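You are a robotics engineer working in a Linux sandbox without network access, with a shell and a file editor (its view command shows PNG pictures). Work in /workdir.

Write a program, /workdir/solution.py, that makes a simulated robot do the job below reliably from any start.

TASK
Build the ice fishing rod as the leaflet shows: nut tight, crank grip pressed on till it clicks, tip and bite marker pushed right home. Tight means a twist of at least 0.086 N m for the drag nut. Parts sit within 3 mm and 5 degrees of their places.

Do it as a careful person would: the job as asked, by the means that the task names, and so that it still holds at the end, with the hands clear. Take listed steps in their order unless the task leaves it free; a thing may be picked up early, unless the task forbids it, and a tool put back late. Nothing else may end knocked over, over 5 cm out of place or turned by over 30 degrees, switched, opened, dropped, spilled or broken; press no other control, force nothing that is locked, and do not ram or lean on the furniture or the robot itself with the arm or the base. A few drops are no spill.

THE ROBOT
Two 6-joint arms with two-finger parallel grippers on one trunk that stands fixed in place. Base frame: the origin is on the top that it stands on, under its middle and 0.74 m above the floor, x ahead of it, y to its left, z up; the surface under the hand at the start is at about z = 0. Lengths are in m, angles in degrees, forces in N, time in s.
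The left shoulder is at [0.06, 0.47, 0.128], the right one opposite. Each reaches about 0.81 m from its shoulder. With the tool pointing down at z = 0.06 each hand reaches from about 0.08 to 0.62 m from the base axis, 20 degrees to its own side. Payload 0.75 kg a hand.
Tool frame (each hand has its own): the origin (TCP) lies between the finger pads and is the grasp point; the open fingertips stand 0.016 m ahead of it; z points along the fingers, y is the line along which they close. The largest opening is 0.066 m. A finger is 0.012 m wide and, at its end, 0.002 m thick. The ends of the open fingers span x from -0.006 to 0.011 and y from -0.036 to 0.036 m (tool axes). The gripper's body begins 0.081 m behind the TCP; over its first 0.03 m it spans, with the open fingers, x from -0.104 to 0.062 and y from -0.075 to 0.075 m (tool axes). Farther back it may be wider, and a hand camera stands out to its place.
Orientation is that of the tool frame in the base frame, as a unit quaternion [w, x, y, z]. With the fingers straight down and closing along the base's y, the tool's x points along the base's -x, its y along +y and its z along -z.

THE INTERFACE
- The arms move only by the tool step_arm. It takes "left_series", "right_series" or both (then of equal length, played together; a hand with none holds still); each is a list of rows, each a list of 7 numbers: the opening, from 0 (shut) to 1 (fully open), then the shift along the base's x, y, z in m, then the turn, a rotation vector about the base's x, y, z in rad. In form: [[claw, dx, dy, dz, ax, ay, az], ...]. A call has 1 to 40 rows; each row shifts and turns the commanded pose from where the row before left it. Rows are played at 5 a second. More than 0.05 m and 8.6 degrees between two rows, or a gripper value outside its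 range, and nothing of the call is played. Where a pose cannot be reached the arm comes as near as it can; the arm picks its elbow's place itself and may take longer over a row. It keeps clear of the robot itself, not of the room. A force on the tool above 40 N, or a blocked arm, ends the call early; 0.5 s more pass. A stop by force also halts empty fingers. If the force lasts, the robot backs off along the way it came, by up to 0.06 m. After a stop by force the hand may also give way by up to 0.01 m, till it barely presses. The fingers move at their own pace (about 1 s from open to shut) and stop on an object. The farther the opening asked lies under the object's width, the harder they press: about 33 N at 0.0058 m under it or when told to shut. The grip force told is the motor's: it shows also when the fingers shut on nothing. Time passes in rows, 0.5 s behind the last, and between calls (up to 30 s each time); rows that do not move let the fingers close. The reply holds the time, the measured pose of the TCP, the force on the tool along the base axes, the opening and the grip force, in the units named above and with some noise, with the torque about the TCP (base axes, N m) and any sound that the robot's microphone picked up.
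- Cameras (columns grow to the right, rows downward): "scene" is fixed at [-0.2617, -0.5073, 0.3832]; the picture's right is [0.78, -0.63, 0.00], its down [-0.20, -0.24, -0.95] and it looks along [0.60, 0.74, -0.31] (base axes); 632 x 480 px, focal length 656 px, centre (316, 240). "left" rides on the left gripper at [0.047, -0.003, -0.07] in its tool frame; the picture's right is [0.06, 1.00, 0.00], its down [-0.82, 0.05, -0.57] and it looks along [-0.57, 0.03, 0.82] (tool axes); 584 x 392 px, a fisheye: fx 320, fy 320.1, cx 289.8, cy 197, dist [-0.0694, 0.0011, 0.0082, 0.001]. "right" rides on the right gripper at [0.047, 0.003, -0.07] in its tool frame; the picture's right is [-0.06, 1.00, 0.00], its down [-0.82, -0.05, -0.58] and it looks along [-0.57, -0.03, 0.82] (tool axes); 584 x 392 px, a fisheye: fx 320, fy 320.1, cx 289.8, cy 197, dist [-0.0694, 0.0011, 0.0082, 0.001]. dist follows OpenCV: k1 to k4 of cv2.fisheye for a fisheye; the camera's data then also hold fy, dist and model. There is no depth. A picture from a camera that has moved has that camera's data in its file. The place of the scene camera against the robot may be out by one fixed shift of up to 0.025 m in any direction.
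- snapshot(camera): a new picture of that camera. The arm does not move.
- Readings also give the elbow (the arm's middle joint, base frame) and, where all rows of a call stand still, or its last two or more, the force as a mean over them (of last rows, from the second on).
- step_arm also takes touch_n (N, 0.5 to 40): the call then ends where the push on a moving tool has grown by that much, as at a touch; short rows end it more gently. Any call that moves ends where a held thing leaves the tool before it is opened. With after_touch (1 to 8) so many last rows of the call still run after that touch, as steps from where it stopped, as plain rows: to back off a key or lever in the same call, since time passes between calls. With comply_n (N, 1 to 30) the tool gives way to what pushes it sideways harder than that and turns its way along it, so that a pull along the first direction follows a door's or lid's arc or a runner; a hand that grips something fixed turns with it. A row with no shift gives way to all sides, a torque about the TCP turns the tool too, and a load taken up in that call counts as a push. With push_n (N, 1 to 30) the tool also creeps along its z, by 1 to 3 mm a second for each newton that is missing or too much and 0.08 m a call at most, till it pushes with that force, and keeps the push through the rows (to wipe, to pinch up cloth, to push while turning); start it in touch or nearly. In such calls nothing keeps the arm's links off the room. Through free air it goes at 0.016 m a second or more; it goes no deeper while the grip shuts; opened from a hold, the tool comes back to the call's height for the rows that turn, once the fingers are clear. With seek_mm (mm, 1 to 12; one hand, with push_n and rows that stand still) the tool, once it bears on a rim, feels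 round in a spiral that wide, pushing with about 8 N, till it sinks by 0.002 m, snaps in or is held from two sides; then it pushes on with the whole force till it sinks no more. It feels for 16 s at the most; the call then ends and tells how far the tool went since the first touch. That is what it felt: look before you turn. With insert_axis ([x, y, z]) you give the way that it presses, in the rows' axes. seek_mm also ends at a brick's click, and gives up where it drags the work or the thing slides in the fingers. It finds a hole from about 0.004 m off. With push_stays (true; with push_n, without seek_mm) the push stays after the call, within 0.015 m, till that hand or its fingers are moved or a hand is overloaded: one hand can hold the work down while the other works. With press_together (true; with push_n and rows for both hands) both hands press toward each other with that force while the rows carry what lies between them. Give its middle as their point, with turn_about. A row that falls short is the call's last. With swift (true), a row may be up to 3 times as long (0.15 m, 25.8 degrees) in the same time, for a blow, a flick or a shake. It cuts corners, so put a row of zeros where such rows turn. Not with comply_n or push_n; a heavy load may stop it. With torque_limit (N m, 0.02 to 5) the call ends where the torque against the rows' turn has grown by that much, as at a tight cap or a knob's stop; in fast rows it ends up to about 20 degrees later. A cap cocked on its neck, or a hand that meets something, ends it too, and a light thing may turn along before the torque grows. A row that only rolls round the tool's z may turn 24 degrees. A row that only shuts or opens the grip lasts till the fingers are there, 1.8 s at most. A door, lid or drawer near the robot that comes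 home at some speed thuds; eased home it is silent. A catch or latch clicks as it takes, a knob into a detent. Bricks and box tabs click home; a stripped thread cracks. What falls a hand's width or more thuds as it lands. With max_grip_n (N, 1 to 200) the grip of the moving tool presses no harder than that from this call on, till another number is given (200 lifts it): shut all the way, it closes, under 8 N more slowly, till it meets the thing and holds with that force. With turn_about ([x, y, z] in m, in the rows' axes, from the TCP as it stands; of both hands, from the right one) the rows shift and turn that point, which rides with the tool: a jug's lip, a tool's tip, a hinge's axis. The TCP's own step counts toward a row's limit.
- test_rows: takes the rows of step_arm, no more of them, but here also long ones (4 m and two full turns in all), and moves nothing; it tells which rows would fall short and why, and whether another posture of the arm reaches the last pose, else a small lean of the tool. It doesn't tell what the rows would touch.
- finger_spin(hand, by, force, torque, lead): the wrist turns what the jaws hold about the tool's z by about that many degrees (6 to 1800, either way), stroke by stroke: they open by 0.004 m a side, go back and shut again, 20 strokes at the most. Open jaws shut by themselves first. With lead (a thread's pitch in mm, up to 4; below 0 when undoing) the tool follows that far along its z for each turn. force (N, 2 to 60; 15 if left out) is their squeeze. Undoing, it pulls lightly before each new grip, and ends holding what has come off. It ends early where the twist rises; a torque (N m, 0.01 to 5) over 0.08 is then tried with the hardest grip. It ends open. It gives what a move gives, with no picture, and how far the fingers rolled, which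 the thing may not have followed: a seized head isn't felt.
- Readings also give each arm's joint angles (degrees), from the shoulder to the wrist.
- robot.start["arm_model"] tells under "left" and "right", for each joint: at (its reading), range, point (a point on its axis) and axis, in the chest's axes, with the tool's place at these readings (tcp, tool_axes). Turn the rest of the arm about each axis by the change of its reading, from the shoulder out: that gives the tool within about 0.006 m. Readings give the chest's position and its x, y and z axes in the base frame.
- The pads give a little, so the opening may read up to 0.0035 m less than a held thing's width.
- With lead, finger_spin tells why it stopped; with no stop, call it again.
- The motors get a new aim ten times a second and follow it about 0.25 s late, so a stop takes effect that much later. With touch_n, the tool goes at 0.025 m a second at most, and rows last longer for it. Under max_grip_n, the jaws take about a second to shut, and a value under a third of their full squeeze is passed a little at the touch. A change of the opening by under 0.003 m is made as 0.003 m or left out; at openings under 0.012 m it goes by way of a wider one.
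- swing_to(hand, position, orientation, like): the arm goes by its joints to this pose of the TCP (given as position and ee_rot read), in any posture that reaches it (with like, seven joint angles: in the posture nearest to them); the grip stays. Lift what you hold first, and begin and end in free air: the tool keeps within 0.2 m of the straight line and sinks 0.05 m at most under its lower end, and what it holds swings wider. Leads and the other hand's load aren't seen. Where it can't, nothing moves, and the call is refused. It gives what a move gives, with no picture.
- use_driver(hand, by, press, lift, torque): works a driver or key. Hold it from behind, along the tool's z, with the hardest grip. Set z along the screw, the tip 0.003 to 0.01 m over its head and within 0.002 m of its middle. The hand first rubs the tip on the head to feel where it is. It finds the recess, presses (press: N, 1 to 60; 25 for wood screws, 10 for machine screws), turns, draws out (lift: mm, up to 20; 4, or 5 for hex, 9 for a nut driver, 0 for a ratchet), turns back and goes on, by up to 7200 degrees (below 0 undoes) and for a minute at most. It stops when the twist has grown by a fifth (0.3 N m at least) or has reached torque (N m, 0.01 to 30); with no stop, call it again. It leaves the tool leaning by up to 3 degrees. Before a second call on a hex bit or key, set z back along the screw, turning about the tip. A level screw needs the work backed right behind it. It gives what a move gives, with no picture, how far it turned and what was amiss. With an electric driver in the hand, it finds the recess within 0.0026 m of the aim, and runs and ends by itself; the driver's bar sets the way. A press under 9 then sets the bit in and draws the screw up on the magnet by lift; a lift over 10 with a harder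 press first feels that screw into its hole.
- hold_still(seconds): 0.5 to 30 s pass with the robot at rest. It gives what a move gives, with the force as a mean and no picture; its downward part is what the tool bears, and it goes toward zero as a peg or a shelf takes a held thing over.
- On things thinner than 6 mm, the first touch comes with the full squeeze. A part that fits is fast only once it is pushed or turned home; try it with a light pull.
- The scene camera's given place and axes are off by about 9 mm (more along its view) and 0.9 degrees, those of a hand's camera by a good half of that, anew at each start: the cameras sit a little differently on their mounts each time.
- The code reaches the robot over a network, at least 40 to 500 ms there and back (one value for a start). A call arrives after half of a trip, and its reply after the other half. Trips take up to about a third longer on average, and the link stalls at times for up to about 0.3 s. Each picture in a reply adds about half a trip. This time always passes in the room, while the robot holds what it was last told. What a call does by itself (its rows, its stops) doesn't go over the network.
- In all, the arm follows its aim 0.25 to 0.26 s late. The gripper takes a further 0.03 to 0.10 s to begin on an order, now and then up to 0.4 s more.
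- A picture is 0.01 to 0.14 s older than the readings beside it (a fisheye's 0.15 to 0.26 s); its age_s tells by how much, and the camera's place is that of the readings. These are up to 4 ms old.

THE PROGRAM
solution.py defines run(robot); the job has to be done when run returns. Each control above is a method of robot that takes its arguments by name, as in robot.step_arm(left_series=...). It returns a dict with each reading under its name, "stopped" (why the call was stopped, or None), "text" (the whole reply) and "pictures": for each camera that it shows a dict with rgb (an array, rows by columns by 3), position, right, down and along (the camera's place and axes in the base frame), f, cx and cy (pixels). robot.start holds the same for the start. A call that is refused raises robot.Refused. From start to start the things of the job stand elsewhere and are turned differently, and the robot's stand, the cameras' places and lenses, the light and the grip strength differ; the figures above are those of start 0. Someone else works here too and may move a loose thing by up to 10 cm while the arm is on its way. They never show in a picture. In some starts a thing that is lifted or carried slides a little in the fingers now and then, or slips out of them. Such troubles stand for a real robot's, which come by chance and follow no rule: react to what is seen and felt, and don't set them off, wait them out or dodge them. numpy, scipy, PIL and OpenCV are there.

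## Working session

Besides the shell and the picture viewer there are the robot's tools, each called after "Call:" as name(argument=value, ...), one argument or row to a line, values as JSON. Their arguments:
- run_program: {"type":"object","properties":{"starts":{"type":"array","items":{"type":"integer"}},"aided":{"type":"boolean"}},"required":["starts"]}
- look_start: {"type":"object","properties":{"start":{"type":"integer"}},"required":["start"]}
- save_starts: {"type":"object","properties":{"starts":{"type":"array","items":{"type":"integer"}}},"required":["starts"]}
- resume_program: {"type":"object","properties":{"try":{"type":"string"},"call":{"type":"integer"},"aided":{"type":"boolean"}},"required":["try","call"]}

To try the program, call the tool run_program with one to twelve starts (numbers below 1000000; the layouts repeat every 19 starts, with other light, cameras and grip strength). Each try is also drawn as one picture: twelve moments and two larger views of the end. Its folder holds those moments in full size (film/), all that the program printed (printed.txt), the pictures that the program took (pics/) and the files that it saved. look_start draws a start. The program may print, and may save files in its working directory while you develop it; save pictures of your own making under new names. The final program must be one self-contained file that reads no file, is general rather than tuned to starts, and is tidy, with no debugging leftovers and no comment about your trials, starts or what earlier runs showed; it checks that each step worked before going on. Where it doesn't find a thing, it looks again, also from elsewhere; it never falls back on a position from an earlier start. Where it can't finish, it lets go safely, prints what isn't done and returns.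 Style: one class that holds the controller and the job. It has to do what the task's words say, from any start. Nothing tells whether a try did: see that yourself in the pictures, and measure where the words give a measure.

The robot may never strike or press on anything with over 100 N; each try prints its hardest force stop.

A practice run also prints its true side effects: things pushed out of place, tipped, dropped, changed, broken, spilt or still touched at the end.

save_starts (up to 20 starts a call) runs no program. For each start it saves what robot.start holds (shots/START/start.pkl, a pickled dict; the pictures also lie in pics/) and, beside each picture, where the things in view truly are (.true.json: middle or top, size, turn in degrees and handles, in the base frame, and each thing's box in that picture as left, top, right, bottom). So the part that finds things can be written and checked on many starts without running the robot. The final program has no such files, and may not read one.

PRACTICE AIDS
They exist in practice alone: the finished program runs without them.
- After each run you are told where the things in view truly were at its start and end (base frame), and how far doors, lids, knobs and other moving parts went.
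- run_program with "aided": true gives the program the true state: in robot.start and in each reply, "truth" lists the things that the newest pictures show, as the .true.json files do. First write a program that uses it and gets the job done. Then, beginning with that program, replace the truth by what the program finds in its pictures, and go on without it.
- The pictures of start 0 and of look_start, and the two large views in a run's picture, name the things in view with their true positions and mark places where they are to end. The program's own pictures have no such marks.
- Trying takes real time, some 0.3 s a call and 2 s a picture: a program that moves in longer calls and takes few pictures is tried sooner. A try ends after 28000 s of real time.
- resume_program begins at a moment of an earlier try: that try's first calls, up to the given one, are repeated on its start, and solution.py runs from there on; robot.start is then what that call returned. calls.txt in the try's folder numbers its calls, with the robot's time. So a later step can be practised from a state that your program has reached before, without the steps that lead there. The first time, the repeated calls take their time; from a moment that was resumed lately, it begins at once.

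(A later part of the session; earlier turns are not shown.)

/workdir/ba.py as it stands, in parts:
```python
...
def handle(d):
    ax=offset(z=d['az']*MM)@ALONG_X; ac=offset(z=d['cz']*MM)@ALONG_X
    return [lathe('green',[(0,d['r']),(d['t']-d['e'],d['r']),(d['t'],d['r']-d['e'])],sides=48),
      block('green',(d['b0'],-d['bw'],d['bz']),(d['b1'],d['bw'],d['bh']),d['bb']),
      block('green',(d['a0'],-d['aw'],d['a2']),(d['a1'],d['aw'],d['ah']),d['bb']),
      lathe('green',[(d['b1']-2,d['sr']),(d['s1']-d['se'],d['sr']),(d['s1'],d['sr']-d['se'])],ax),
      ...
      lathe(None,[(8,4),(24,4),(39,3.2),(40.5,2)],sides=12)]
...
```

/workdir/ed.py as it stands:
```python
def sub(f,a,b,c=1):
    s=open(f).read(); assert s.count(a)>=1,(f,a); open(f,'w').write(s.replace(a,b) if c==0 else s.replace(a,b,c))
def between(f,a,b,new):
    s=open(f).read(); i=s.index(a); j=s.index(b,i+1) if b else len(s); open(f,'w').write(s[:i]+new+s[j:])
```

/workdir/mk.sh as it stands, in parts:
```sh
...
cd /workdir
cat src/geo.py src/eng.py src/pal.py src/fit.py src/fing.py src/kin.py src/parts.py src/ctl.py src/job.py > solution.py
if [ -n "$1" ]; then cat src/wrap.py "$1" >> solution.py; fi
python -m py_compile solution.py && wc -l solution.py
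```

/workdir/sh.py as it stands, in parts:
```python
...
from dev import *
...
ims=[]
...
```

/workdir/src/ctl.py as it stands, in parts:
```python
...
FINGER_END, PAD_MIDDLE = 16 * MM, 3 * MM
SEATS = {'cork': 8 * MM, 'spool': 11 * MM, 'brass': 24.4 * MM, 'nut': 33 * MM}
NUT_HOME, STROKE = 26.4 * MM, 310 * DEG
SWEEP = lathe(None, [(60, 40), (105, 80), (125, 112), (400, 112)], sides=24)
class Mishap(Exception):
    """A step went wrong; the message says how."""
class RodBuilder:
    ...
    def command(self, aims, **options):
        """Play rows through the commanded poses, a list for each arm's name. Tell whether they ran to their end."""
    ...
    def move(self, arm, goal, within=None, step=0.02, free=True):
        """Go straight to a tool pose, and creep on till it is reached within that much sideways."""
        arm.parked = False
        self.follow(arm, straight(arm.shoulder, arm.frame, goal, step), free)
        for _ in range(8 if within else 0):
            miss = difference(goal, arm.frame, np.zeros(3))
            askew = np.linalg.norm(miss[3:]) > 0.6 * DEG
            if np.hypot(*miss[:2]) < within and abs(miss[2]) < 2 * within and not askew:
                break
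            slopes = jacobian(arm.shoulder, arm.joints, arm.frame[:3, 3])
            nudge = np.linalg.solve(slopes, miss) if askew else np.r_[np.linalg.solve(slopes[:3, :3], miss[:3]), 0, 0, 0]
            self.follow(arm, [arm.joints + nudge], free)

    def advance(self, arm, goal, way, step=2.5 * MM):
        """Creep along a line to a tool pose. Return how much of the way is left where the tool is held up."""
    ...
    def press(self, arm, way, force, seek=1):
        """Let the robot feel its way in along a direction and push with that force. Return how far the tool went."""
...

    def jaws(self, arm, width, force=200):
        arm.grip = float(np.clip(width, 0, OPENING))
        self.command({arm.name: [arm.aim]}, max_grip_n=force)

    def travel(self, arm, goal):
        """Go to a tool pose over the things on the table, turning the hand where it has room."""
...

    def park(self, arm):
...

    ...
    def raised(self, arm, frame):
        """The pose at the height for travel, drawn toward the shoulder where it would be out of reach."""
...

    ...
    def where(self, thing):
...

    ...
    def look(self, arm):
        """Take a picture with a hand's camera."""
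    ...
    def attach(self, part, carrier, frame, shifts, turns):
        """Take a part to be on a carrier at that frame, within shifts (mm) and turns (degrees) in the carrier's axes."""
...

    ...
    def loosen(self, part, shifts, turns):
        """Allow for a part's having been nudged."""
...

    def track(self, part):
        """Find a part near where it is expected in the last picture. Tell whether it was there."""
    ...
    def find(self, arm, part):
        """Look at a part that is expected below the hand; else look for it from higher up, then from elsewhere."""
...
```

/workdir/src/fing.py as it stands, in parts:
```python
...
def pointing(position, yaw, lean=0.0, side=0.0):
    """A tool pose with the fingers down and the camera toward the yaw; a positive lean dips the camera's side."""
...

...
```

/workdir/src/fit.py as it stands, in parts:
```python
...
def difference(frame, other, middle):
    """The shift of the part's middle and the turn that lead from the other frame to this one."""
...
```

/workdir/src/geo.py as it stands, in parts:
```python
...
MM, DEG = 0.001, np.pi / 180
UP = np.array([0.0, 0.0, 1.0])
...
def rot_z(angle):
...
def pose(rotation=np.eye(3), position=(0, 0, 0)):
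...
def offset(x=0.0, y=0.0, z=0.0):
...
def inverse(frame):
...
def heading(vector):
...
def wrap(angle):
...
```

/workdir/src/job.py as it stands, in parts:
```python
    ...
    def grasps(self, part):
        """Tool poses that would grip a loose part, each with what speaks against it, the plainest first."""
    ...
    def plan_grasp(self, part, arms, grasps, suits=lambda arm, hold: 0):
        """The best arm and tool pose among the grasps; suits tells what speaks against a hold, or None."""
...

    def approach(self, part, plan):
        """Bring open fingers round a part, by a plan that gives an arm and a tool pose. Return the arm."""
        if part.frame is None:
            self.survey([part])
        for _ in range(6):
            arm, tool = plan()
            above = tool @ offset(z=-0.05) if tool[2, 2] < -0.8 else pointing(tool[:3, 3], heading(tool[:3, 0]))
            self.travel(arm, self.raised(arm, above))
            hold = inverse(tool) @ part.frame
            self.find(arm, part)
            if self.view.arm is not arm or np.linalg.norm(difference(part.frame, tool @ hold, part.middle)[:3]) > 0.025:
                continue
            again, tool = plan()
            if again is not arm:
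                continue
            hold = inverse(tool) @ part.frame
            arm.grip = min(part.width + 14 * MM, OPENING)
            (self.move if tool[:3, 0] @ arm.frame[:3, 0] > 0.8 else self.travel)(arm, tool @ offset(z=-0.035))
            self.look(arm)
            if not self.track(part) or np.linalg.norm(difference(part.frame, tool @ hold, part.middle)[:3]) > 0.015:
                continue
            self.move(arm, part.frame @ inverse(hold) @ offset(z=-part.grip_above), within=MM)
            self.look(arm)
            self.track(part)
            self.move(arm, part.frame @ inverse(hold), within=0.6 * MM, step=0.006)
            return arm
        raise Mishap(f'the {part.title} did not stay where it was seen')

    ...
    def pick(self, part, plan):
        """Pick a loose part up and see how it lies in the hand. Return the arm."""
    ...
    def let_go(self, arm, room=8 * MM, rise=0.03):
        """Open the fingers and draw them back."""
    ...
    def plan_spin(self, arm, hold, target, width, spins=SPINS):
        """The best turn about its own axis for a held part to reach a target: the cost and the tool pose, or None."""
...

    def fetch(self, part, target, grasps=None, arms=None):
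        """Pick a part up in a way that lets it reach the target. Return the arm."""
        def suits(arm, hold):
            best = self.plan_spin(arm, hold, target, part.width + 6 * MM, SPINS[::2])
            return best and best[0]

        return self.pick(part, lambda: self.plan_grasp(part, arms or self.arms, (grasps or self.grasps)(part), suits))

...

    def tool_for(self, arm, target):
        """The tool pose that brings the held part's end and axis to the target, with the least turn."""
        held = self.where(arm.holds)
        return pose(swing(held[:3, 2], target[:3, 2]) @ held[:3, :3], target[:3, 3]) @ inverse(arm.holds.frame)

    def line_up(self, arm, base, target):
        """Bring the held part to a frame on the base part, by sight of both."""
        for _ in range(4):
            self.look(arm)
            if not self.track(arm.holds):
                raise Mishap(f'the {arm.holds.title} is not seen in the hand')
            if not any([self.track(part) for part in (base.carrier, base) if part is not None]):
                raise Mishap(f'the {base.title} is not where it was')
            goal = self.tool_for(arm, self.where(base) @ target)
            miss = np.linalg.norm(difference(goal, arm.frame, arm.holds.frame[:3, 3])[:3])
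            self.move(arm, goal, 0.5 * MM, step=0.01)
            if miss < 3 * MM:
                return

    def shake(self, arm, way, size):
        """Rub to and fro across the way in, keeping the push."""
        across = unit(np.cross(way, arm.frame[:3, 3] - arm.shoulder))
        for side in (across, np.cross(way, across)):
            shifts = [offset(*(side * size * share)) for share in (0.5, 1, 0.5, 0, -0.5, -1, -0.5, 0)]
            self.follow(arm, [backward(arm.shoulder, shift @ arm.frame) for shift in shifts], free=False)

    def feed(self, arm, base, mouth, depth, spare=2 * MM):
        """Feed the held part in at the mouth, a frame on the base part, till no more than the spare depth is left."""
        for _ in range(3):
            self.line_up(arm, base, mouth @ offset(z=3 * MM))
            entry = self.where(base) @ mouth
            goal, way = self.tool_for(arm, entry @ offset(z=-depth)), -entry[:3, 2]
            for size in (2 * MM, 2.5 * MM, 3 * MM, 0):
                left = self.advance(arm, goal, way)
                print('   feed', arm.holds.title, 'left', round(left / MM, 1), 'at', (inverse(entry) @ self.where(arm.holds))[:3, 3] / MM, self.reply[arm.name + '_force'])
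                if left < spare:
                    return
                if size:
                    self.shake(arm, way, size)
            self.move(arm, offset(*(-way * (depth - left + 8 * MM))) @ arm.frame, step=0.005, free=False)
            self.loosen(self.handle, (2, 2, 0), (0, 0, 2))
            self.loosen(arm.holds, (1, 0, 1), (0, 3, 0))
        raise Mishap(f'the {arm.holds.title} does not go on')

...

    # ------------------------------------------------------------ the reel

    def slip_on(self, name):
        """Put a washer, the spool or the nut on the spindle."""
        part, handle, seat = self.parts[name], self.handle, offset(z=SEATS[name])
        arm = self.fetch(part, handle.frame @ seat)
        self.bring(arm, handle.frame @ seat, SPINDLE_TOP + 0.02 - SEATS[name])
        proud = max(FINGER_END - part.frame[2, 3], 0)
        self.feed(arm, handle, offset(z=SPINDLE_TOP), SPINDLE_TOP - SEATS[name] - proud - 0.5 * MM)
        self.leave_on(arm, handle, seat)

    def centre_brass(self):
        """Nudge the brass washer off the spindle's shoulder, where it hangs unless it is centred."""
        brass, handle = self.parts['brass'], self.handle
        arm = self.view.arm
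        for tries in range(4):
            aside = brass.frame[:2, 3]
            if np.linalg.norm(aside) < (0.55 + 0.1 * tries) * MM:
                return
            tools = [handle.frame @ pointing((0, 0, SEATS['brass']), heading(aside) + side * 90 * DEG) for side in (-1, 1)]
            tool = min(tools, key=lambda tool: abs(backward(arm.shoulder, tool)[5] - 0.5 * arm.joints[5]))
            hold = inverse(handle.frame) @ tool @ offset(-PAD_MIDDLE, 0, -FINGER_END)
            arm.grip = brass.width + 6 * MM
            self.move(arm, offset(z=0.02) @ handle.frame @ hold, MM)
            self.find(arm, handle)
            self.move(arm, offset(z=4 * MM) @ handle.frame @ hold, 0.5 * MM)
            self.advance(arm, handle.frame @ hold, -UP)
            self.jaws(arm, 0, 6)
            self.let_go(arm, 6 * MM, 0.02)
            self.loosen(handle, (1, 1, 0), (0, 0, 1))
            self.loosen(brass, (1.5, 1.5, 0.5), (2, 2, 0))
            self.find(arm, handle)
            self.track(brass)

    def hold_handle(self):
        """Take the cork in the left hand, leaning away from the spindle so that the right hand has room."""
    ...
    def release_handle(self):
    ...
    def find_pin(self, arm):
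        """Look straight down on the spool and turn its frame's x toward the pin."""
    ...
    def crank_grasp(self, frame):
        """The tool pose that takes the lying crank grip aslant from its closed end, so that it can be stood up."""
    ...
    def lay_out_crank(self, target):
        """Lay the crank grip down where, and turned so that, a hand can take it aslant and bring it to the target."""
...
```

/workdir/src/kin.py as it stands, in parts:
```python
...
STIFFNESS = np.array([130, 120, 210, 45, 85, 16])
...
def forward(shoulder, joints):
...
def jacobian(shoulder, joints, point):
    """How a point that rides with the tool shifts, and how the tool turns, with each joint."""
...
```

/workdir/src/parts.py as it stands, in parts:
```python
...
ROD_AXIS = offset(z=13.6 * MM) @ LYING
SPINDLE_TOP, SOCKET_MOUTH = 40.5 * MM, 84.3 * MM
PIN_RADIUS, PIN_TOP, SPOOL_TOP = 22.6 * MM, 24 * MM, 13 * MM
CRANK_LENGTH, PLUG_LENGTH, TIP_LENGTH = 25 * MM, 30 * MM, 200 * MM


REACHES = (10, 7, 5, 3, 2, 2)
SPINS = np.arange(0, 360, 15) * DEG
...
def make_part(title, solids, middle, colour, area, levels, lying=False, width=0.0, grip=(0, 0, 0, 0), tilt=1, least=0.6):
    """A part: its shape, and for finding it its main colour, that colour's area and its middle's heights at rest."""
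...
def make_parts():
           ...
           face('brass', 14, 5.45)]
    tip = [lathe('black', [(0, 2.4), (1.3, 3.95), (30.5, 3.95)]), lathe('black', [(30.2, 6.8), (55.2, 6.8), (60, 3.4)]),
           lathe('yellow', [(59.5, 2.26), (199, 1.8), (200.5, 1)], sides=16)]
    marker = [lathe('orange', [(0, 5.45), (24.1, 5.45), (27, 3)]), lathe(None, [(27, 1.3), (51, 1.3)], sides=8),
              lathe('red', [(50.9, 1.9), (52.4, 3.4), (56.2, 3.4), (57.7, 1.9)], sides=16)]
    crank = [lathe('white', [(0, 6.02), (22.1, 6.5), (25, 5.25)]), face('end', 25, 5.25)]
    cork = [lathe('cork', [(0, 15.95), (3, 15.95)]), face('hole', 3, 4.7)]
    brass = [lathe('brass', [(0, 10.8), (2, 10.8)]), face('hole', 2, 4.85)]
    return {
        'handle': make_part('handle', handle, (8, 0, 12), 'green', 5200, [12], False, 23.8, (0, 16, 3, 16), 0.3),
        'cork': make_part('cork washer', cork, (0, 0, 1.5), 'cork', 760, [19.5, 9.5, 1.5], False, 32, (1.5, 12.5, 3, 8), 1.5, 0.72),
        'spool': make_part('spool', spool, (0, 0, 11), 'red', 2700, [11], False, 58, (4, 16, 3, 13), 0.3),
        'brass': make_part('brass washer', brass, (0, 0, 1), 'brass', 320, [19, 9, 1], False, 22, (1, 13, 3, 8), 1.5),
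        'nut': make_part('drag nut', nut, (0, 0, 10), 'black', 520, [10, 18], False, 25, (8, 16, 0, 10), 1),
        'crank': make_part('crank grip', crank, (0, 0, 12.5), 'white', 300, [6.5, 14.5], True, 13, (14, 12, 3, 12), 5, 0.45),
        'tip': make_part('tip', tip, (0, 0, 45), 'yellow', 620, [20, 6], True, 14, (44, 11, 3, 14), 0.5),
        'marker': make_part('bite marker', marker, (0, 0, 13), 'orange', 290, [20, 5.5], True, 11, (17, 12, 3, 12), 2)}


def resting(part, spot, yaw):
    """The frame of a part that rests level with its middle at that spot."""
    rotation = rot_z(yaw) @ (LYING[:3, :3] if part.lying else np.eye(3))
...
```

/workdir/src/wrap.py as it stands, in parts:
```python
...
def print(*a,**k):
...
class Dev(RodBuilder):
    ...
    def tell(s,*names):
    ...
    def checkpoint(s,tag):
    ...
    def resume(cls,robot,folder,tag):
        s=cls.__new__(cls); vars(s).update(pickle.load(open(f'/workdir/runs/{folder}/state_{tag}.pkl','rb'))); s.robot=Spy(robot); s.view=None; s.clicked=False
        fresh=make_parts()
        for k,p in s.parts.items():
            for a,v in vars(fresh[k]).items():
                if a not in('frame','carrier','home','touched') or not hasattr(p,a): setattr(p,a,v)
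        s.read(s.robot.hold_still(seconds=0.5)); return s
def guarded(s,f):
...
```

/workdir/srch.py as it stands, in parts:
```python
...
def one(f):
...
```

```bash
cd /workdir && cat runs/026_start6/log.txt
```

```text
0 F [-9.5, -13.2, 0.0] L [-0.4, 0.6, -0.4] ax -1.2 0.1 R at [312.7 -86.2  25.5] L at [308.1 145.7  21.6] gap 232.0
1 F [-10.2, -14.3, -0.7] L [0.4, 1.8, -0.3] ax -1.2 2.4 R at [313.8 -84.4  25.3] L at [308.6 146.   21.6] gap 230.5
push 0 True F [-1.6, -1.7, 4.4] L [-0.1, -0.1, -0.5] ax -0.7 -0.2 R at [311.9 -86.1  24.3] L at [308.5 146.4  21.5] gap 232.6
push 4 True F [3.5, -1.8, 3.4] L [3.5, -1.6, 0.5] ax 7.0 3.0 R at [310.5 -86.3  24.3] L at [308.5 146.   21.7] gap 232.3
push 5 True F [-3.3, -9.3, -0.1] L [-1.2, 2.9, -1.0] ax 4.1 1.4 R at [309.  -85.4  24.5] L at [306.8 144.9  21.6] gap 230.4
push 0 True F [4.8, 6.4, 2.4] L [-6.4, 5.0, -0.4] ax 1.0 -3.5 R at [309.8 -85.9  24.3] L at [306.8 144.7  22.1] gap 230.5
    TRUE tip ([0.31, -0.139, 0.015], [0.005, 0.024], 'yaw', -89.0, 'tilt', 23)
    TRUE handle ([0.308, 0.047, 0.021], [0.0, 0.042], 'yaw', -90.0, 'tilt', 0)
pull 1 True F [2.7, 5.9, 1.9] L [-4.0, 4.0, -0.9] ax -1.7 -1.3 R at [310.3 -86.2  24.2] L at [305.8 144.2  22.5] gap 230.4
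pull 2 True F [-2.3, -1.4, -0.2] L [5.3, -3.6, 1.0] ax -2.1 3.5 R at [310.9 -85.5  24.5] L at [305.5 144.8  21.8] gap 230.4
pull 3 True F [-0.8, 3.0, -1.0] L [-3.8, -0.4, -1.0] ax -4.1 -5.5 R at [311.4 -85.   24.5] L at [306.8 146.7  21.6] gap 231.8
pull 4 True F [-3.1, -1.2, -1.2] L [6.3, -5.6, 2.9] ax -3.4 2.7 R at [311.4 -85.2  24.5] L at [306.7 147.   21.4] gap 232.3
pull 5 True F [4.3, 6.5, 2.2] L [-3.2, -0.7, 1.2] ax -0.0 -4.9 R at [314.  -88.8  24.2] L at [310.5 150.3  21.7] gap 239.1
    TRUE tip ([0.314, -0.142, 0.014], [0.005, 0.024], 'yaw', -89.0, 'tilt', 22)
    TRUE handle ([0.312, 0.053, 0.02], [0.0, 0.041], 'yaw', -90.0, 'tilt', 0)
back 0 True F [-2.5, -3.5, 0.6] L [4.7, -0.8, 0.7] ax -0.2 5.4 R at [314.3 -88.8  24.3] L at [309.9 150.1  21.5] gap 239.0
back 1 True F [1.7, 0.8, -0.1] L [-0.8, -0.4, 0.1] ax 1.7 -1.5 R at [314.4 -88.5  24.3] L at [309.8 150.   21.6] gap 238.5
back 2 True F [0.1, 0.2, -1.6] L [-0.1, 2.1, 0.0] ax -0.0 2.0 R at [314.4 -87.7  24.3] L at [309.4 149.6  21.6] gap 237.4
back 3 True F [1.3, 0.8, 0.5] L [-3.6, 3.7, -0.7] ax 1.1 -1.0 R at [313.3 -86.6  24.2] L at [309.1 149.4  21.8] gap 236.0
back 4 True F [-5.4, -7.0, -2.1] L [-2.8, 4.3, 0.8] ax -1.3 0.7 R at [309.9 -84.6  24.3] L at [306.5 147.8  21.9] gap 232.5
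back 5 True F [-0.8, -5.9, 1.2] L [-1.8, 5.0, 0.8] ax 4.5 2.7 R at [306.7 -83.4  24.5] L at [304.5 146.7  21.8] gap 230.2
back 6 True F [-3.2, -8.7, 0.8] L [0.2, 7.4, 0.7] ax 3.6 7.9 R at [305.9 -83.7  24.4] L at [304.  146.5  21.3] gap 230.3
back 7 True F [1.6, -5.5, 2.2] L [-0.8, 4.8, -0.1] ax 7.8 3.8 R at [303.2 -83.9  24.4] L at [303.1 146.2  21.7] gap 230.1
back 8 True F [4.7, -4.0, 2.7] L [0.3, 11.2, 0.7] ax 11.1 11.9 R at [302.5 -84.3  24.5] L at [302.5 146.1  21.8] gap 230.4
push 0 True F [-7.0, -8.8, -3.1] L [2.2, -2.2, 0.2] ax -2.2 0.7 R at [304.6 -83.6  25.4] L at [303.6 146.2  22.1] gap 229.8
push 6 True F [3.9, -0.4, 0.6] L [-1.7, 5.2, 0.5] ax 6.4 3.0 R at [304.  -83.8  25.5] L at [303.3 146.   22. ] gap 229.8
push 12 True F [-4.1, -17.4, -1.5] L [2.2, 9.6, 0.3] ax 10.6 12.9 R at [303.2 -84.5  25.6] L at [302.7 145.7  22. ] gap 230.3
push 16 True F [3.0, -12.9, 2.0] L [-0.8, 15.8, 0.1] ax 17.2 15.1 R at [301.9 -85.3  24.3] L at [302.9 145.1  22.3] gap 230.4
push 20 True F [-5.6, -26.9, -1.1] L [-5.0, 22.4, 0.4] ax 17.4 16.1 R at [301.3 -85.5  24.5] L at [302.6 144.6  22.4] gap 230.2
push 20 True F [5.1, -16.1, 2.3] L [2.6, 19.1, 0.5] ax 23.5 23.2 R at [300.1 -86.4  24.2] L at [301.2 143.8  22.3] gap 230.2
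push 5 True F [2.9, -0.9, 1.3] L [-0.5, 3.7, -0.4] ax 5.3 3.1 R at [301.5 -86.5  23.9] L at [301.9 143.7  22.9] gap 230.2
push 0 True F [-3.8, -3.3, -1.4] L [-2.2, 3.2, 0.8] ax -2.6 0.2 R at [302.  -86.4  23.9] L at [301.  143.7  22.6] gap 230.1
    TRUE tip ([0.301, -0.14, 0.014], [0.004, 0.023], 'yaw', -90.0, 'tilt', 23)
    TRUE handle ([0.301, 0.047, 0.021], [0.0, 0.042], 'yaw', -90.0, 'tilt', 1)
pull 1 True F [-2.8, -2.6, -0.4] L [3.7, -5.8, 0.6] ax -1.8 -0.8 R at [301.6 -86.1  24. ] L at [301.5 144.   22.7] gap 230.1
pull 2 True F [2.1, 4.3, 0.5] L [-3.1, 0.8, 0.5] ax -0.9 -3.5 R at [301.4 -86.7  23.9] L at [301.7 144.   22.8] gap 230.7
pull 3 True F [-4.3, -3.4, -1.1] L [-0.8, -4.5, 0.9] ax -3.3 -5.7 R at [301.  -87.2  24. ] L at [300.9 143.4  23.2] gap 230.6
pull 4 True F [1.8, 7.2, 2.0] L [0.3, -4.7, 0.7] ax -4.2 -4.4 R at [300.2 -88.2  24. ] L at [300.3 143.   23.1] gap 231.2
pull 5 True F [1.1, 5.9, 3.4] L [0.2, -3.9, -0.5] ax -4.0 -3.7 R at [300.4 -89.1  24. ] L at [300.4 143.   23.1] gap 232.1
pull 6 True F [0.0, 3.8, 0.6] L [-0.4, -2.5, 0.2] ax -3.7 -3.1 R at [302.6 -90.2  23.8] L at [301.9 144.4  22.9] gap 234.6
    TRUE tip ([0.302, -0.143, 0.013], [0.004, 0.023], 'yaw', -90.0, 'tilt', 24)
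    TRUE handle ([0.302, 0.047, 0.021], [0.0, 0.042], 'yaw', -90.0, 'tilt', 1)
back 0 True F [-6.8, -6.8, -2.8] L [-2.1, 0.6, 0.6] ax -3.7 -2.3 R at [302.7 -90.7  23.9] L at [301.6 144.5  22.6] gap 235.2
back 1 True F [5.1, 5.4, 1.8] L [0.9, -1.9, -0.7] ax 2.5 -0.7 R at [301.4 -91.3  23.9] L at [300.8 143.9  22.6] gap 235.1
back 2 True F [-3.7, -5.9, -0.7] L [6.5, -2.4, 0.6] ax 0.1 6.6 R at [301.2 -91.4  23.9] L at [300.7 143.7  22.3] gap 235.1
back 3 True F [3.5, -0.6, 2.3] L [-3.7, 5.9, -0.2] ax 5.9 0.9 R at [300.9 -91.3  24.1] L at [302.1 143.8  23.2] gap 235.1
back 4 True F [-4.9, -8.2, -0.8] L [-1.2, 4.1, 0.4] ax 0.4 2.5 R at [300.  -91.2  24.2] L at [300.7 142.8  22.9] gap 234.1
back 5 True F [2.5, -2.0, 1.3] L [2.2, 0.6, 0.3] ax 5.8 3.7 R at [299.1 -91.2  24.2] L at [300.1 141.6  23.2] gap 232.8
back 6 True F [0.0, -6.5, 0.3] L [-2.0, 5.8, -0.6] ax 6.3 3.1 R at [298.6 -90.5  24.1] L at [299.8 141.1  23.2] gap 231.7
back 7 True F [-3.1, -10.6, -1.2] L [-6.3, 8.9, -3.6] ax 5.5 0.2 R at [297.5 -90.   24.4] L at [298.3 140.   23.6] gap 230.0
back 8 True F [3.5, -2.9, 0.5] L [0.2, 9.8, -1.1] ax 8.3 10.4 R at [296.6 -90.3  24.1] L at [296.3 139.1  23.6] gap 229.4
calls 93 pictures 4 t 792.6 cpu 1
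```

```bash
cd /workdir && grep -n "STIFFNESS\|missed" src/*.py | grep -v arm0; sed -n '/^def pointing/,/^$/p' src/fing.py src/kin.py; sed -n '/^def hand_shape/,/^$/p;/^def distance_to/,/^$/p;/^def difference/,/^$/p;/^def change/,/^$/p' src/*.py; cat src/fit.py | sed -n '/^def fit(/,$p'
```

```text
src/kin.py:8:STIFFNESS = np.array([130, 120, 210, 45, 85, 16])
src/parts.py:26:                  frame=None, carrier=None, home=None, touched=False, merit=0.0, missed=[])
def pointing(position, yaw, lean=0.0, side=0.0):
    """A tool pose with the fingers down and the camera toward the yaw; a positive lean dips the camera's side."""
    return pose(rot_z(yaw) @ np.diag([1.0, -1.0, -1.0]) @ rot_x(side) @ rot_y(-lean), position)

def distance_to(pieces, points, margins=0.0, limit=0.04):
    """The least distance from points to the (solid, frame) pieces beyond each point's margin, up to a limit."""
    margins = np.broadcast_to(margins, len(points))
    for piece, frame in pieces:
        near = np.linalg.norm(points - carry(frame, piece.middle), axis=1) < piece.radius + limit + margins
        if near.any():
            beyond = carry(inverse(frame), points[near]) @ piece.planes[:, :3].T + piece.planes[:, 3]
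            limit = min(limit, (beyond.max(1) - margins[near]).min())
    return limit

def hand_shape(width):
    """The hand at that opening: its solids, points on them, and the room that each point is to keep."""
    fingers = finger_solids(width)
    body = [block(None, (-38, -75, -115), (38, 75, -81)), block(None, (25, -22, -110), (62, 22, -64)),
            block(None, (-108, -28, -160), (-20, 28, -88)), block(None, (-45, -45, -230), (45, 45, -115))]
    groups = [(skin(fingers[:2], 0.005), MM), (skin(fingers[2:]), 4 * MM), (skin(body, 0.016), 8 * MM)]
    return Record(solids=fingers + body, points=np.vstack([points for points, _ in groups]),
                  margins=np.concatenate([np.full(len(points), margin) for points, margin in groups]))

def change(frame, step, centre):
    """The frame turned about the centre and shifted."""
    rotation = turn(step[3:])
    return pose(rotation, centre + step[:3] - rotation @ centre) @ frame

def difference(frame, other, middle):
    """The shift of the part's middle and the turn that lead from the other frame to this one."""
    return np.r_[carry(frame, middle) - carry(other, middle), turn_vector(frame[:3, :3] @ other[:3, :3].T)]

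def fit(view, part, frame, prior, firmness, others=(), reaches=(8, 5, 3, 2, 2)):
    """Move a part's frame till its outline lies on the picture's borders, held by a prior of that information."""
    for reach in reaches:
        marks = outline(view, part.solids, frame, others)
        if len(marks.points) < 12:
            return Record(frame=frame, score=0.0, seen=0.0, information=np.zeros((6, 6)))
        gaps, clear = find_borders(view, marks, reach)
        centre = carry(frame, part.middle)
        slopes = pixel_slopes(view, marks, frame, centre)
        drift, step = difference(frame, prior, part.middle), np.zeros(6)
        for width in np.geomspace(reach, max(0.25 * reach, 0.7), 5):
            weights = clear / (1 + ((gaps - slopes @ step) / width) ** 2) ** 2 / (0.6 + 0.35 * reach) ** 2
            information = slopes.T @ (weights[:, None] * slopes)
            step = np.linalg.solve(information + firmness, slopes.T @ (weights * gaps) - firmness @ drift)
        frame = change(frame, step, centre)
    support = clear * np.exp(-0.5 * (gaps - slopes @ step) ** 2)
    return Record(frame=frame, score=support.mean(), seen=len(gaps) / len(marks.wanted), information=information,
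                  pull=firmness @ (drift + step), marks=marks, support=support)


def firm(shift, tilt, spin, axis=UP, rise=None):
    """The information of a prior from its spreads: across and along an axis, against and about it."""
    along = np.outer(axis, axis)
    information = np.zeros((6, 6))
    information[:3, :3] = (np.eye(3) - along) / shift ** 2 + along / (rise or shift) ** 2
    information[3:, 3:] = (np.eye(3) - along) / tilt ** 2 + along / spin ** 2
    return information
```

```bash
cd /workdir && cp -r src src_ctx5 && python - <<'E'
from ed import *
sub('src/kin.py','STIFFNESS = np.array([130, 120, 210, 45, 85, 16])','STIFFNESS = np.array([140, 400, 550, 60, 250, 16])')
sub('src/parts.py',", merit=0.0, missed=[])",", merit=0.0)")
sub('src/parts.py',"CRANK_LENGTH, PLUG_LENGTH, TIP_LENGTH = 25 * MM, 30 * MM, 200 * MM\n\n\n","""CRANK_LENGTH, TIP_LENGTH = 25 * MM, 200 * MM
JOINTS = {  # the part that takes it, the frame of the mouth on that part, how deep it goes, how much is left to a push
    'cork': ('handle', offset(z=SPINDLE_TOP), 32.5 * MM, 10 * MM),
    'spool': ('handle', offset(z=SPINDLE_TOP), 29.5 * MM, 4 * MM),
    'brass': ('handle', offset(z=SPINDLE_TOP), 16.1 * MM, 2 * MM),
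    'nut': ('handle', offset(z=SPINDLE_TOP), 7.5 * MM, 2 * MM),
    'crank': ('spool', offset(x=PIN_RADIUS, z=PIN_TOP), 10 * MM, 4.5 * MM),
    'tip': ('handle', offset(x=SOCKET_MOUTH) @ ROD_AXIS, 31 * MM, 20 * MM),
    'marker': ('tip', offset(z=TIP_LENGTH), 18 * MM, 11 * MM)}
""")
sub('src/parts.py',"""    return {
        'handle': make_part(""","""    parts = {
        'handle': make_part(""")
sub('src/parts.py',"""True, 11, (17, 12, 3, 12), 2)}
""","""True, 11, (17, 12, 3, 12), 2)}
    for name, (base, mouth, depth, spare) in JOINTS.items():
        vars(parts[name]).update(base=parts[base], mouth=mouth, depth=depth, spare=spare, seat=mouth @ offset(z=-depth))
    return parts
""")
sub('src/ctl.py',"SEATS = {'cork': 8 * MM, 'spool': 11 * MM, 'brass': 24.4 * MM, 'nut': 33 * MM}\n","")
between('src/ctl.py',"        for _ in range(8 if within else 0):","            slopes = jacobian(","""        for _ in range(8 if within else 0):
            miss = difference(goal, arm.frame, np.zeros(3))
            axis = self.where(arm.holds)[:3, 2] if arm.holds else UP
            askew = np.linalg.norm(miss[3:]) > 0.6 * DEG
            if np.linalg.norm(np.cross(miss[:3], axis)) < within and abs(miss[:3] @ axis) < 2 * within and not askew:
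                break
""")
sub('src/ctl.py',"    def jaws(self, arm","""    def squeeze(self, force):
        \"\"\"Aim the joints so that the right hand pushes with that force and the left hand against it.\"\"\"
        aims = {}
        for arm, own in ((self.right, force), (self.left, -force)):
            torques = own @ jacobian(arm.shoulder, arm.joints, arm.frame[:3, 3])[:3]
            aims[arm.name] = [forward(arm.shoulder, arm.told + arm.play[:, 0] + torques / STIFFNESS)]
        self.command(aims)

    def jaws(self, arm""")
J='src/job.py'
sub(J,"""            if self.view.arm is not arm or np.linalg.norm(difference(part.frame, tool @ hold, part.middle)[:3]) > 0.025:
""","""            if self.view.arm is not arm or self.strayed(part, tool @ hold, 0.025):
""")
sub(J,"""            if not self.track(part) or np.linalg.norm(difference(part.frame, tool @ hold, part.middle)[:3]) > 0.015:
                continue
            self.move(arm, part.frame @ inverse(hold) @ offset(z=-part.grip_above), within=MM)
            self.look(arm)
            self.track(part)
""","""            if not self.track(part) or self.strayed(part, tool @ hold, 0.015):
                continue
            tool = part.frame @ inverse(hold)
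            self.move(arm, tool @ offset(z=-part.grip_above), within=MM)
            self.look(arm)
            self.track(part)
            if self.strayed(part, tool @ hold, 0.006):
                continue
""")
sub(J,"    def approach(self","""    def strayed(self, part, frame, limit):
        \"\"\"Whether a part has turned out to be elsewhere than at that frame, or to point another way.\"\"\"
        miss = difference(part.frame, frame, part.middle)
        return np.linalg.norm(miss[:3]) > limit or np.linalg.norm(miss[3:]) > 25 * DEG

    def approach(self""")
between(J,"    def fetch(self","    def tool_for(",'''    def place_of(self, part):
        return self.where(part.base) @ part.seat

    def plan_fetch(self, part, grasps, arms):
        """The best arm and grasp that let a part reach its place."""
        def suits(arm, hold):
            best = self.plan_spin(arm, hold, self.place_of(part), part.width + 6 * MM, SPINS[::2])
            return best and best[0]

        return self.plan_grasp(part, arms, grasps(part), suits)

    def fetch(self, part, grasps, arms):
        """Pick a part up, unless a hand has it already. Return the arm."""
        return part.carrier if part.carrier in self.arms else self.pick(part, lambda: self.plan_fetch(part, grasps, arms))

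    def before_mouth(self, arm, back):
        """The tool pose that holds a part so far before its mouth."""
        part = arm.holds
        best = self.plan_spin(arm, part.frame, self.place_of(part), part.width + 6 * MM)
        if best is None:
            raise Mishap(f'the {part.title} cannot be brought to its place as it is held')
        return offset(*((part.depth + back) * self.place_of(part)[:3, 2])) @ best[1]

''')
between(J,"    def line_up(self","    def shake(",'''    def line_up(self, arm):
        """Bring the held part to just before its mouth, by sight of both."""
        part, base = arm.holds, arm.holds.base
        for _ in range(4):
            self.look(arm)
            if not self.track(part):
                raise Mishap(f'the {part.title} is not seen in the hand')
            if not any([self.track(thing) for thing in (base.carrier, base) if thing is not None]):
                raise Mishap(f'the {base.title} is not where it was')
            goal = self.tool_for(arm, self.where(base) @ part.mouth @ offset(z=3 * MM))
            miss = np.linalg.norm(difference(goal, arm.frame, part.frame[:3, 3])[:3])
            self.move(arm, goal, 0.5 * MM, step=0.01)
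            if miss < 3 * MM:
                return

''')
between(J,"    def feed(self","    # ------------------------------------------------------------ the reel",'''    def feed(self, arm, short=0.0):
        """Feed the held part in at its mouth, to that much short of its seat."""
        part = arm.holds
        for _ in range(3):
            self.line_up(arm)
            seat = self.place_of(part)
            goal, way = self.tool_for(arm, seat @ offset(z=short)), -seat[:3, 2]
            try:
                for size in (2 * MM, 2.5 * MM, 3 * MM, 0):
                    left = self.advance(arm, goal, way)
                    print('   feed', part.title, 'left', round(left / MM, 1), 'at', (inverse(seat) @ self.where(part))[:3, 3] / MM, self.reply[arm.name + '_force'])
                    if left < part.spare:
                        return
                    if size:
                        self.shake(arm, way, size)
            except Mishap as mishap:
                print(mishap)
            self.back_out(arm)
            self.loosen(self.handle, (2, 2, 0), (0, 0, 2))
            self.loosen(part, (1, 0, 1), (0, 3, 0))
        raise Mishap(f'the {part.title} does not go on')

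    def back_out(self, arm):
        """Draw the held part back along its axis till it is clear of its mouth."""
        mouth = self.where(arm.holds.base) @ arm.holds.mouth
        inside = (mouth - self.where(arm.holds))[:3, 3] @ mouth[:3, 2]
        self.move(arm, offset(*(mouth[:3, 2] * (inside + 8 * MM))) @ arm.frame, step=0.005, free=False)

    def leave_on(self, arm):
        """Let go of the held part at its seat."""
        part = arm.holds
        spin = rot_z(heading((inverse(self.place_of(part)) @ self.where(part))[:3, 0]))
        self.let_go(arm, 6 * MM, 0.02)
        self.attach(part, part.base, self.place_of(part) @ pose(spin), np.abs(part.seat[:3, :3]) @ (1, 1, 2), (2, 2, 2))
        self.loosen(self.handle, (2, 2, 0), (0, 0, 2))

''')
between(J,"    def slip_on(self","    def centre_brass(",'''    def slip_on(self, part):
        """Put a washer, the spool or the nut on the spindle."""
        arm = self.fetch(part, self.grasps, self.arms)
        self.travel(arm, self.before_mouth(arm, 0.02))
        self.loosen(self.handle, (2, 2, 0), (0, 0, 2))
        self.feed(arm, max(FINGER_END - part.frame[2, 3], 0) + 0.5 * MM)
        self.leave_on(arm)
        self.find(arm, self.handle)
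        self.track(part)

''')
sub(J,"pointing((0, 0, SEATS['brass']),","pointing(brass.seat[:3, 3],")
open(J,'a').write('''
    def fit_crank(self):
        """Stand the crank grip on the spool's pin and press it down till it clicks."""
        crank = self.parts['crank']

        def aslant(part):
            return [(0, self.crank_grasp(part.frame))]

        if crank.carrier is None:
            self.find_pin(self.right)
            self.lay_out_crank(self.place_of(crank))
        arm = self.fetch(crank, aslant, self.arms)
        self.travel(arm, self.before_mouth(arm, 0.02))
        self.loosen(self.handle, (2, 2, 0), (0, 0, 2))
        self.clicked = False
        self.feed(arm)
        for force in (20, 28):
            if not self.clicked:
                print('   press', force, self.press(arm, -UP, force) / MM, self.clicked)
        self.leave_on(arm)
        self.find(arm, self.handle)
        self.track(crank)
        if not self.clicked:
            raise Mishap('the crank grip has not clicked')

    # ------------------------------------------------------------ the tip and the marker

    def sight_tip(self):
        """Look at the tip's thin end from both sides with the right hand."""
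        tip, arm = self.parts['tip'], self.right
        self.loosen(tip, (0, 0, 0), (0.5, 0.5, 0.5))
        for side in (-1, 1):
            end = self.where(tip) @ offset(z=TIP_LENGTH)
            above = pointing(end[:3, 3], heading(end[:3, 2])) @ offset(-0.055, side * 0.025, -0.04)
            (self.move if side > 0 else self.travel)(arm, above)
            self.look(arm)
            if not self.track(tip):
                raise Mishap('the tip is not where it was')

    def push_home(self, part):
        """Push the part in the right hand against the handle in the left one. Return how far it is from its seat."""
        way, seat = -self.place_of(part)[:3, 2], inverse(self.left.frame) @ self.place_of(part)
        left = np.inf
        for force in (6, 11, 16, 16, 16, 16, 16, 16):
            self.squeeze(force * way)
            before, left = left, (inverse(self.left.frame @ seat) @ self.where(part))[2, 3]
            print('   push', force, round(left / MM, 1), self.reply['right_force'], self.reply['left_force'])
            if left < -4 * MM or force > 15 and before - left < 0.4 * MM:
                break
        self.squeeze(0 * way)
        self.handle.frame = self.left.frame @ seat @ inverse(self.place_of(part)) @ self.handle.frame
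        return left

    def push_on(self, part):
        """Push the tip into the socket, or the marker onto the tip, while the left hand holds the handle."""
        arm = self.fetch(part, self.grasps, [self.right])
        self.travel(arm, self.raised(arm, self.before_mouth(arm, 0.045)))
        self.hold_handle()
        if part.base is not self.handle:
            self.sight_tip()
        self.travel(arm, self.before_mouth(arm, 0.013))
        self.feed(arm)
        left = self.push_home(part)
        self.leave_on(arm)
        self.look(arm)
        self.track(part.base)
        self.track(part)
        self.release_handle()
        if abs(left) > 4 * MM:
            raise Mishap(f'the {part.title} is not home')
''')
E
sed -i "s/return part.carrier if part.carrier in self.arms else/return part.carrier if any(part.carrier is arm for arm in self.arms) else/" src/job.py
cat > exp/e14.py <<'E'
def job(s):
    P=s.parts; tip=P['tip']; tip.frame=tip.frame@offset(z=-3*MM)
    s.push_on(tip); s.tell('tip','handle'); s.checkpoint('tip')
    s.push_on(P['marker']); s.tell('tip','marker','handle'); s.checkpoint('marker')
    s.park(s.right); s.park(s.left)
def run(robot): guarded(Dev.resume(robot,'022_start6','crank'),job)
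E
python - <<'E'
from ed import *
sub('src/wrap.py',"if a not in('frame','carrier','home','touched') or not hasattr(p,a): setattr(p,a,v)","if a=='base': p.base=s.parts[JOINTS[k][0]]\n                elif a not in('frame','carrier','home','touched') or not hasattr(p,a): setattr(p,a,v)")
E
./mk.sh exp/e14.py
```

```text
1624 solution.py
```

Call:
resume_program(
  try="022_start6",
  call=418,
  aided=true,
)

```text
start 6: the program ran to its end; ended at 808 s after 154 calls; force stops 0; side effects: none; picture: runs/027_start6/film.png
truly, at the start (base frame, m): rod handle middle [0.215, 0.297, 0.02], turned -87.0 degrees; cork washer middle [0.435, 0.204, 0.02], turned -92.0 degrees; red line spool middle [0.216, 0.033, 0.012], turned -156.0 degrees; brass washer middle [0.433, 0.149, 0.019], turned -92.0 degrees; yellow rod tip middle [0.447, -0.056, 0.02], turned -94.0 degrees; bite marker middle [0.404, -0.042, 0.02], turned -94.0 degrees; drag nut middle [0.309, 0.257, 0.007], turned 119.0 degrees; crank grip middle [0.373, 0.342, 0.006], turned 108.0 degrees; ice fishing lure middle [0.63, -0.45, 0.006], turned -88.0 degrees; ice fishing lure middle [0.67, -0.37, 0.006], turned -101.0 degrees; woolly hat middle [0.62, 0.598, 0.093], turned -75.0 degrees; parts board middle [0.435, 0.219, 0.012], turned -92.0 degrees; leaflet middle [0.598, 0.159, 0.133], turned -86.0 degrees; cloudberry jar middle [0.68, -0.77, 0.053], turned -127.0 degrees
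truly, at the end (base frame, m): rod handle middle [0.304, 0.045, 0.02], turned -90.0 degrees; red line spool middle [0.304, 0.011, 0.023], turned -105.0 degrees; brass washer middle [0.304, 0.011, 0.026], turned 67.0 degrees; yellow rod tip middle [0.303, -0.141, 0.013], turned -90.0 degrees; bite marker middle [0.303, -0.252, 0.011], turned -90.0 degrees; drag nut middle [0.303, 0.012, 0.034], turned -4.0 degrees; crank grip middle [0.298, -0.01, 0.038], turned -102.0 degrees; parts board middle [0.435, 0.219, 0.012], turned -92.0 degrees; woolly hat middle [0.62, 0.598, 0.093], turned -75.0 degrees; ice fishing lure middle [0.63, -0.45, 0.006], turned -88.0 degrees
```

```bash
cd /workdir && cut -c1-220 runs/027_start6/log.txt
```

```text
  [4] p1 track tip ok 0.88/0.48 s1 err [ 0.4 -5.   0. ] yaw -0.0
  [7] p2 track tip ok 0.88/0.44 s0 err [ 0.4 -5.1  0. ] yaw -0.0
  [13] p3 track tip ok 0.88/0.45 s0 err [ 0.5 -4.8  0. ] yaw -0.0
    before grip tip [ 2.9  0.  11.4]
  [15] jaws right 0 -> 12.5 force 33.4
  [18] p4 track tip ok 0.90/0.37 s0 err [ 0.9 -4.5 -0.5] yaw -0.2 in hand [ 2.3  0.  10.1] axis [56.7 -0.1 -8.3]
  [22] p5 track handle ok 0.96/0.59 s0 err [-0.2 -5.4  0. ] yaw -0.1
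  [31] jaws left 0 -> 26.0 force 32.6
  [35] p6 track tip ok 0.84/0.36 s1 err [-0.3 -5.3 -0.7] yaw 0.7 in hand [ 2.1  0.  10.5] axis [56.7 -0.  -8.2]
  [35] p6 track handle ok 0.78/0.68 s0 err [-0.1 -5.4  0.1] yaw -0.1
  [46] p7 track tip ok 0.78/0.37 s0 err [ 0.6 -5.1 -0.9] yaw 0.6 in hand [ 2.   0.  10.6] axis [56.7  0.1 -7.9]
  [46] p7 track handle ok 0.78/0.69 s1 err [-0.1 -5.9  0.1] yaw -0.1
   feed tip left 0.1 at [ 0.3 -0.3  0.2] [-9.4, -12.4, 0.1]
   push 6 -0.7 [-4.4, -10.1, -3.5] [-0.6, 5.0, -2.7]
   push 11 -0.8 [-1.4, -15.0, -1.7] [4.1, 7.9, 1.1]
   push 16 -1.0 [-2.3, -20.8, -1.7] [2.4, 14.4, -1.4]
  [73] jaws right 19 -> 18.5 force 0.0
  [76] p8 track handle ok 0.79/0.76 s0 err [ 0.8 -5.9  1.8] yaw 0.6
  [76] p8 track tip ok 0.85/0.36 s0 err [ 0.6 -5.7  3. ] yaw 0.3 on handle [52.9  0.2 14. ] axis [57.3 -0.3 -0.6] TRUE z [0.002, 0.023] tilt 24
  [77] jaws left 42 -> 42.1 force 0.1
    TRUE tip ([0.307, -0.14, 0.013], [0.003, 0.023], 'yaw', -90.0, 'tilt', 23)
    TRUE handle ([0.306, 0.047, 0.02], [0.0, 0.041], 'yaw', -90.0, 'tilt', 0)
== checkpoint tip call 78 t 713.4 zero L [ 2.2 -0.3 -0.5 -6.4  1.3  0.2] R [ 1.6  0.   0.6 -4.2 -1.2  0.1]
  [82] p9 track marker ok 0.89/1.00 s0 err [ 0.8 -3.  -0. ] yaw -0.0
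  [85] p10 track marker ok 0.90/1.00 s0 err [ 0.9 -2.9 -0. ] yaw -0.0
  [91] p11 track marker ok 0.78/1.00 s0 err [ 0.9 -3.  -0. ] yaw 0.0
    before grip marker [ 3.6 -0.7  9.5]
  [101] jaws right 0 -> 9.9 force 33.2
  [104] p12 track marker ok 0.82/0.62 s0 err [ 0.7 -2.6 -0.4] yaw -0.1 in hand [ 2.8 -0.   8.7] axis [57.3 -0.  -0.2]
  [108] p13 track handle ok 0.93/0.64 s0 err [ 1.  -5.6 -0. ] yaw 0.6
  [115] jaws left 0 -> 26.0 force 33.0
  [119] p14 track tip ok 0.98/0.35 s1 err [ 0.5 -3.3 -0.3] yaw -0.3 on handle [53.  -0.  13.6] axis [57.3 -0.1 -0. ] TRUE z [0.004, 0.024] tilt 23
  [122] p15 track tip ok 0.96/0.44 s1 err [ 0.9 -3.5 -0.4] yaw -0.3 on handle [53.   0.  13.2] axis [57.3 -0.1  0.4] TRUE z [0.004, 0.024] tilt 23
  [125] p16 track marker ok 0.85/0.63 s0 err [ 0.1 -3.7 -0.9] yaw 0.8 in hand [ 2.8 -0.   8.8] axis [57.3  0.  -0.2]
  [125] p16 track tip ok 0.92/0.89 s1 err [ 0.8 -3.5  0.5] yaw -0.3 on handle [53.   0.  13.2] axis [57.3 -0.1  0.4] TRUE z [0.003, 0.023] tilt 23
  [130] p17 track marker ok 0.85/0.62 s0 err [ 0.8 -3.8 -1.5] yaw -0.2 in hand [ 2.8 -0.   8.8] axis [57.3  0.1 -0.1]
  [130] p17 track tip ok 0.93/0.90 s0 err [ 0.8 -3.6  0.5] yaw -0.3 on handle [53.  -0.  13.1] axis [57.3 -0.1  0.4] TRUE z [0.003, 0.023] tilt 23
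   feed bite marker left 12.8 at [ 0.7  1.  12.9] [-7.0, -10.7, 1.5]
   feed bite marker left 0.3 at [-0.  -0.3  0.3] [-7.5, -8.9, 0.8]
   push 6 -1.2 [-1.9, -6.9, -2.5] [0.7, 4.8, -1.7]
   push 11 -1.2 [1.3, -11.1, -0.3] [1.4, 8.8, -0.9]
   push 16 -1.0 [-0.7, -17.2, -1.5] [-1.8, 17.4, -1.2]
  [147] jaws right 16 -> 16.1 force 0.1
  [150] p18 track tip ok 0.91/1.00 s0 err [ 0.8 -4.3  0.4] yaw -0.4 on handle [53.  -0.  13.2] axis [57.3 -0.1  0.4] TRUE z [0.003, 0.023] tilt 16
  [150] p18 track marker ok 0.93/1.00 s1 err [ 0.9 -3.8  0.7] yaw -0.3 on handle [  0.1   0.2 181.9] axis [ 0.5 -0.1 57.3]
  [151] jaws left 42 -> 42.1 force 0.1
    TRUE tip ([0.303, -0.141, 0.013], [0.003, 0.023], 'yaw', -90.0, 'tilt', 16)
    TRUE marker ([0.303, -0.252, 0.011], [0.002, 0.02], 'yaw', -90.0, 'tilt', 20)
    TRUE handle ([0.304, 0.045, 0.02], [0.0, 0.041], 'yaw', -90.0, 'tilt', 0)
== checkpoint marker call 152 t 798.9 zero L [ 2.2 -0.3 -0.5 -6.4  1.4  0.2] R [ 1.5  0.   0.5 -4.2 -1.2  0.2]
calls 154 pictures 18 t 808.1 cpu 4
```

```bash
cd /workdir && ls runs/027_start6/film; python - <<'E'
import cv2
i=cv2.imread('runs/027_start6/film.png'); print(i.shape); cv2.imwrite('/tmp/b.png',cv2.resize(i[600:,:640],None,fx=1.6,fy=1.6,interpolation=cv2.INTER_CUBIC))
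E
python sh.py 027_start6 14 15 17 18 -s 380
```

```text
00_628s.png
01_628s.png
02_662s.png
03_662s.png
04_697s.png
05_697s.png
06_735s.png
07_735s.png
08_773s.png
09_773s.png
10_808s.png
11_808s.png
(1000, 1280, 3)
```

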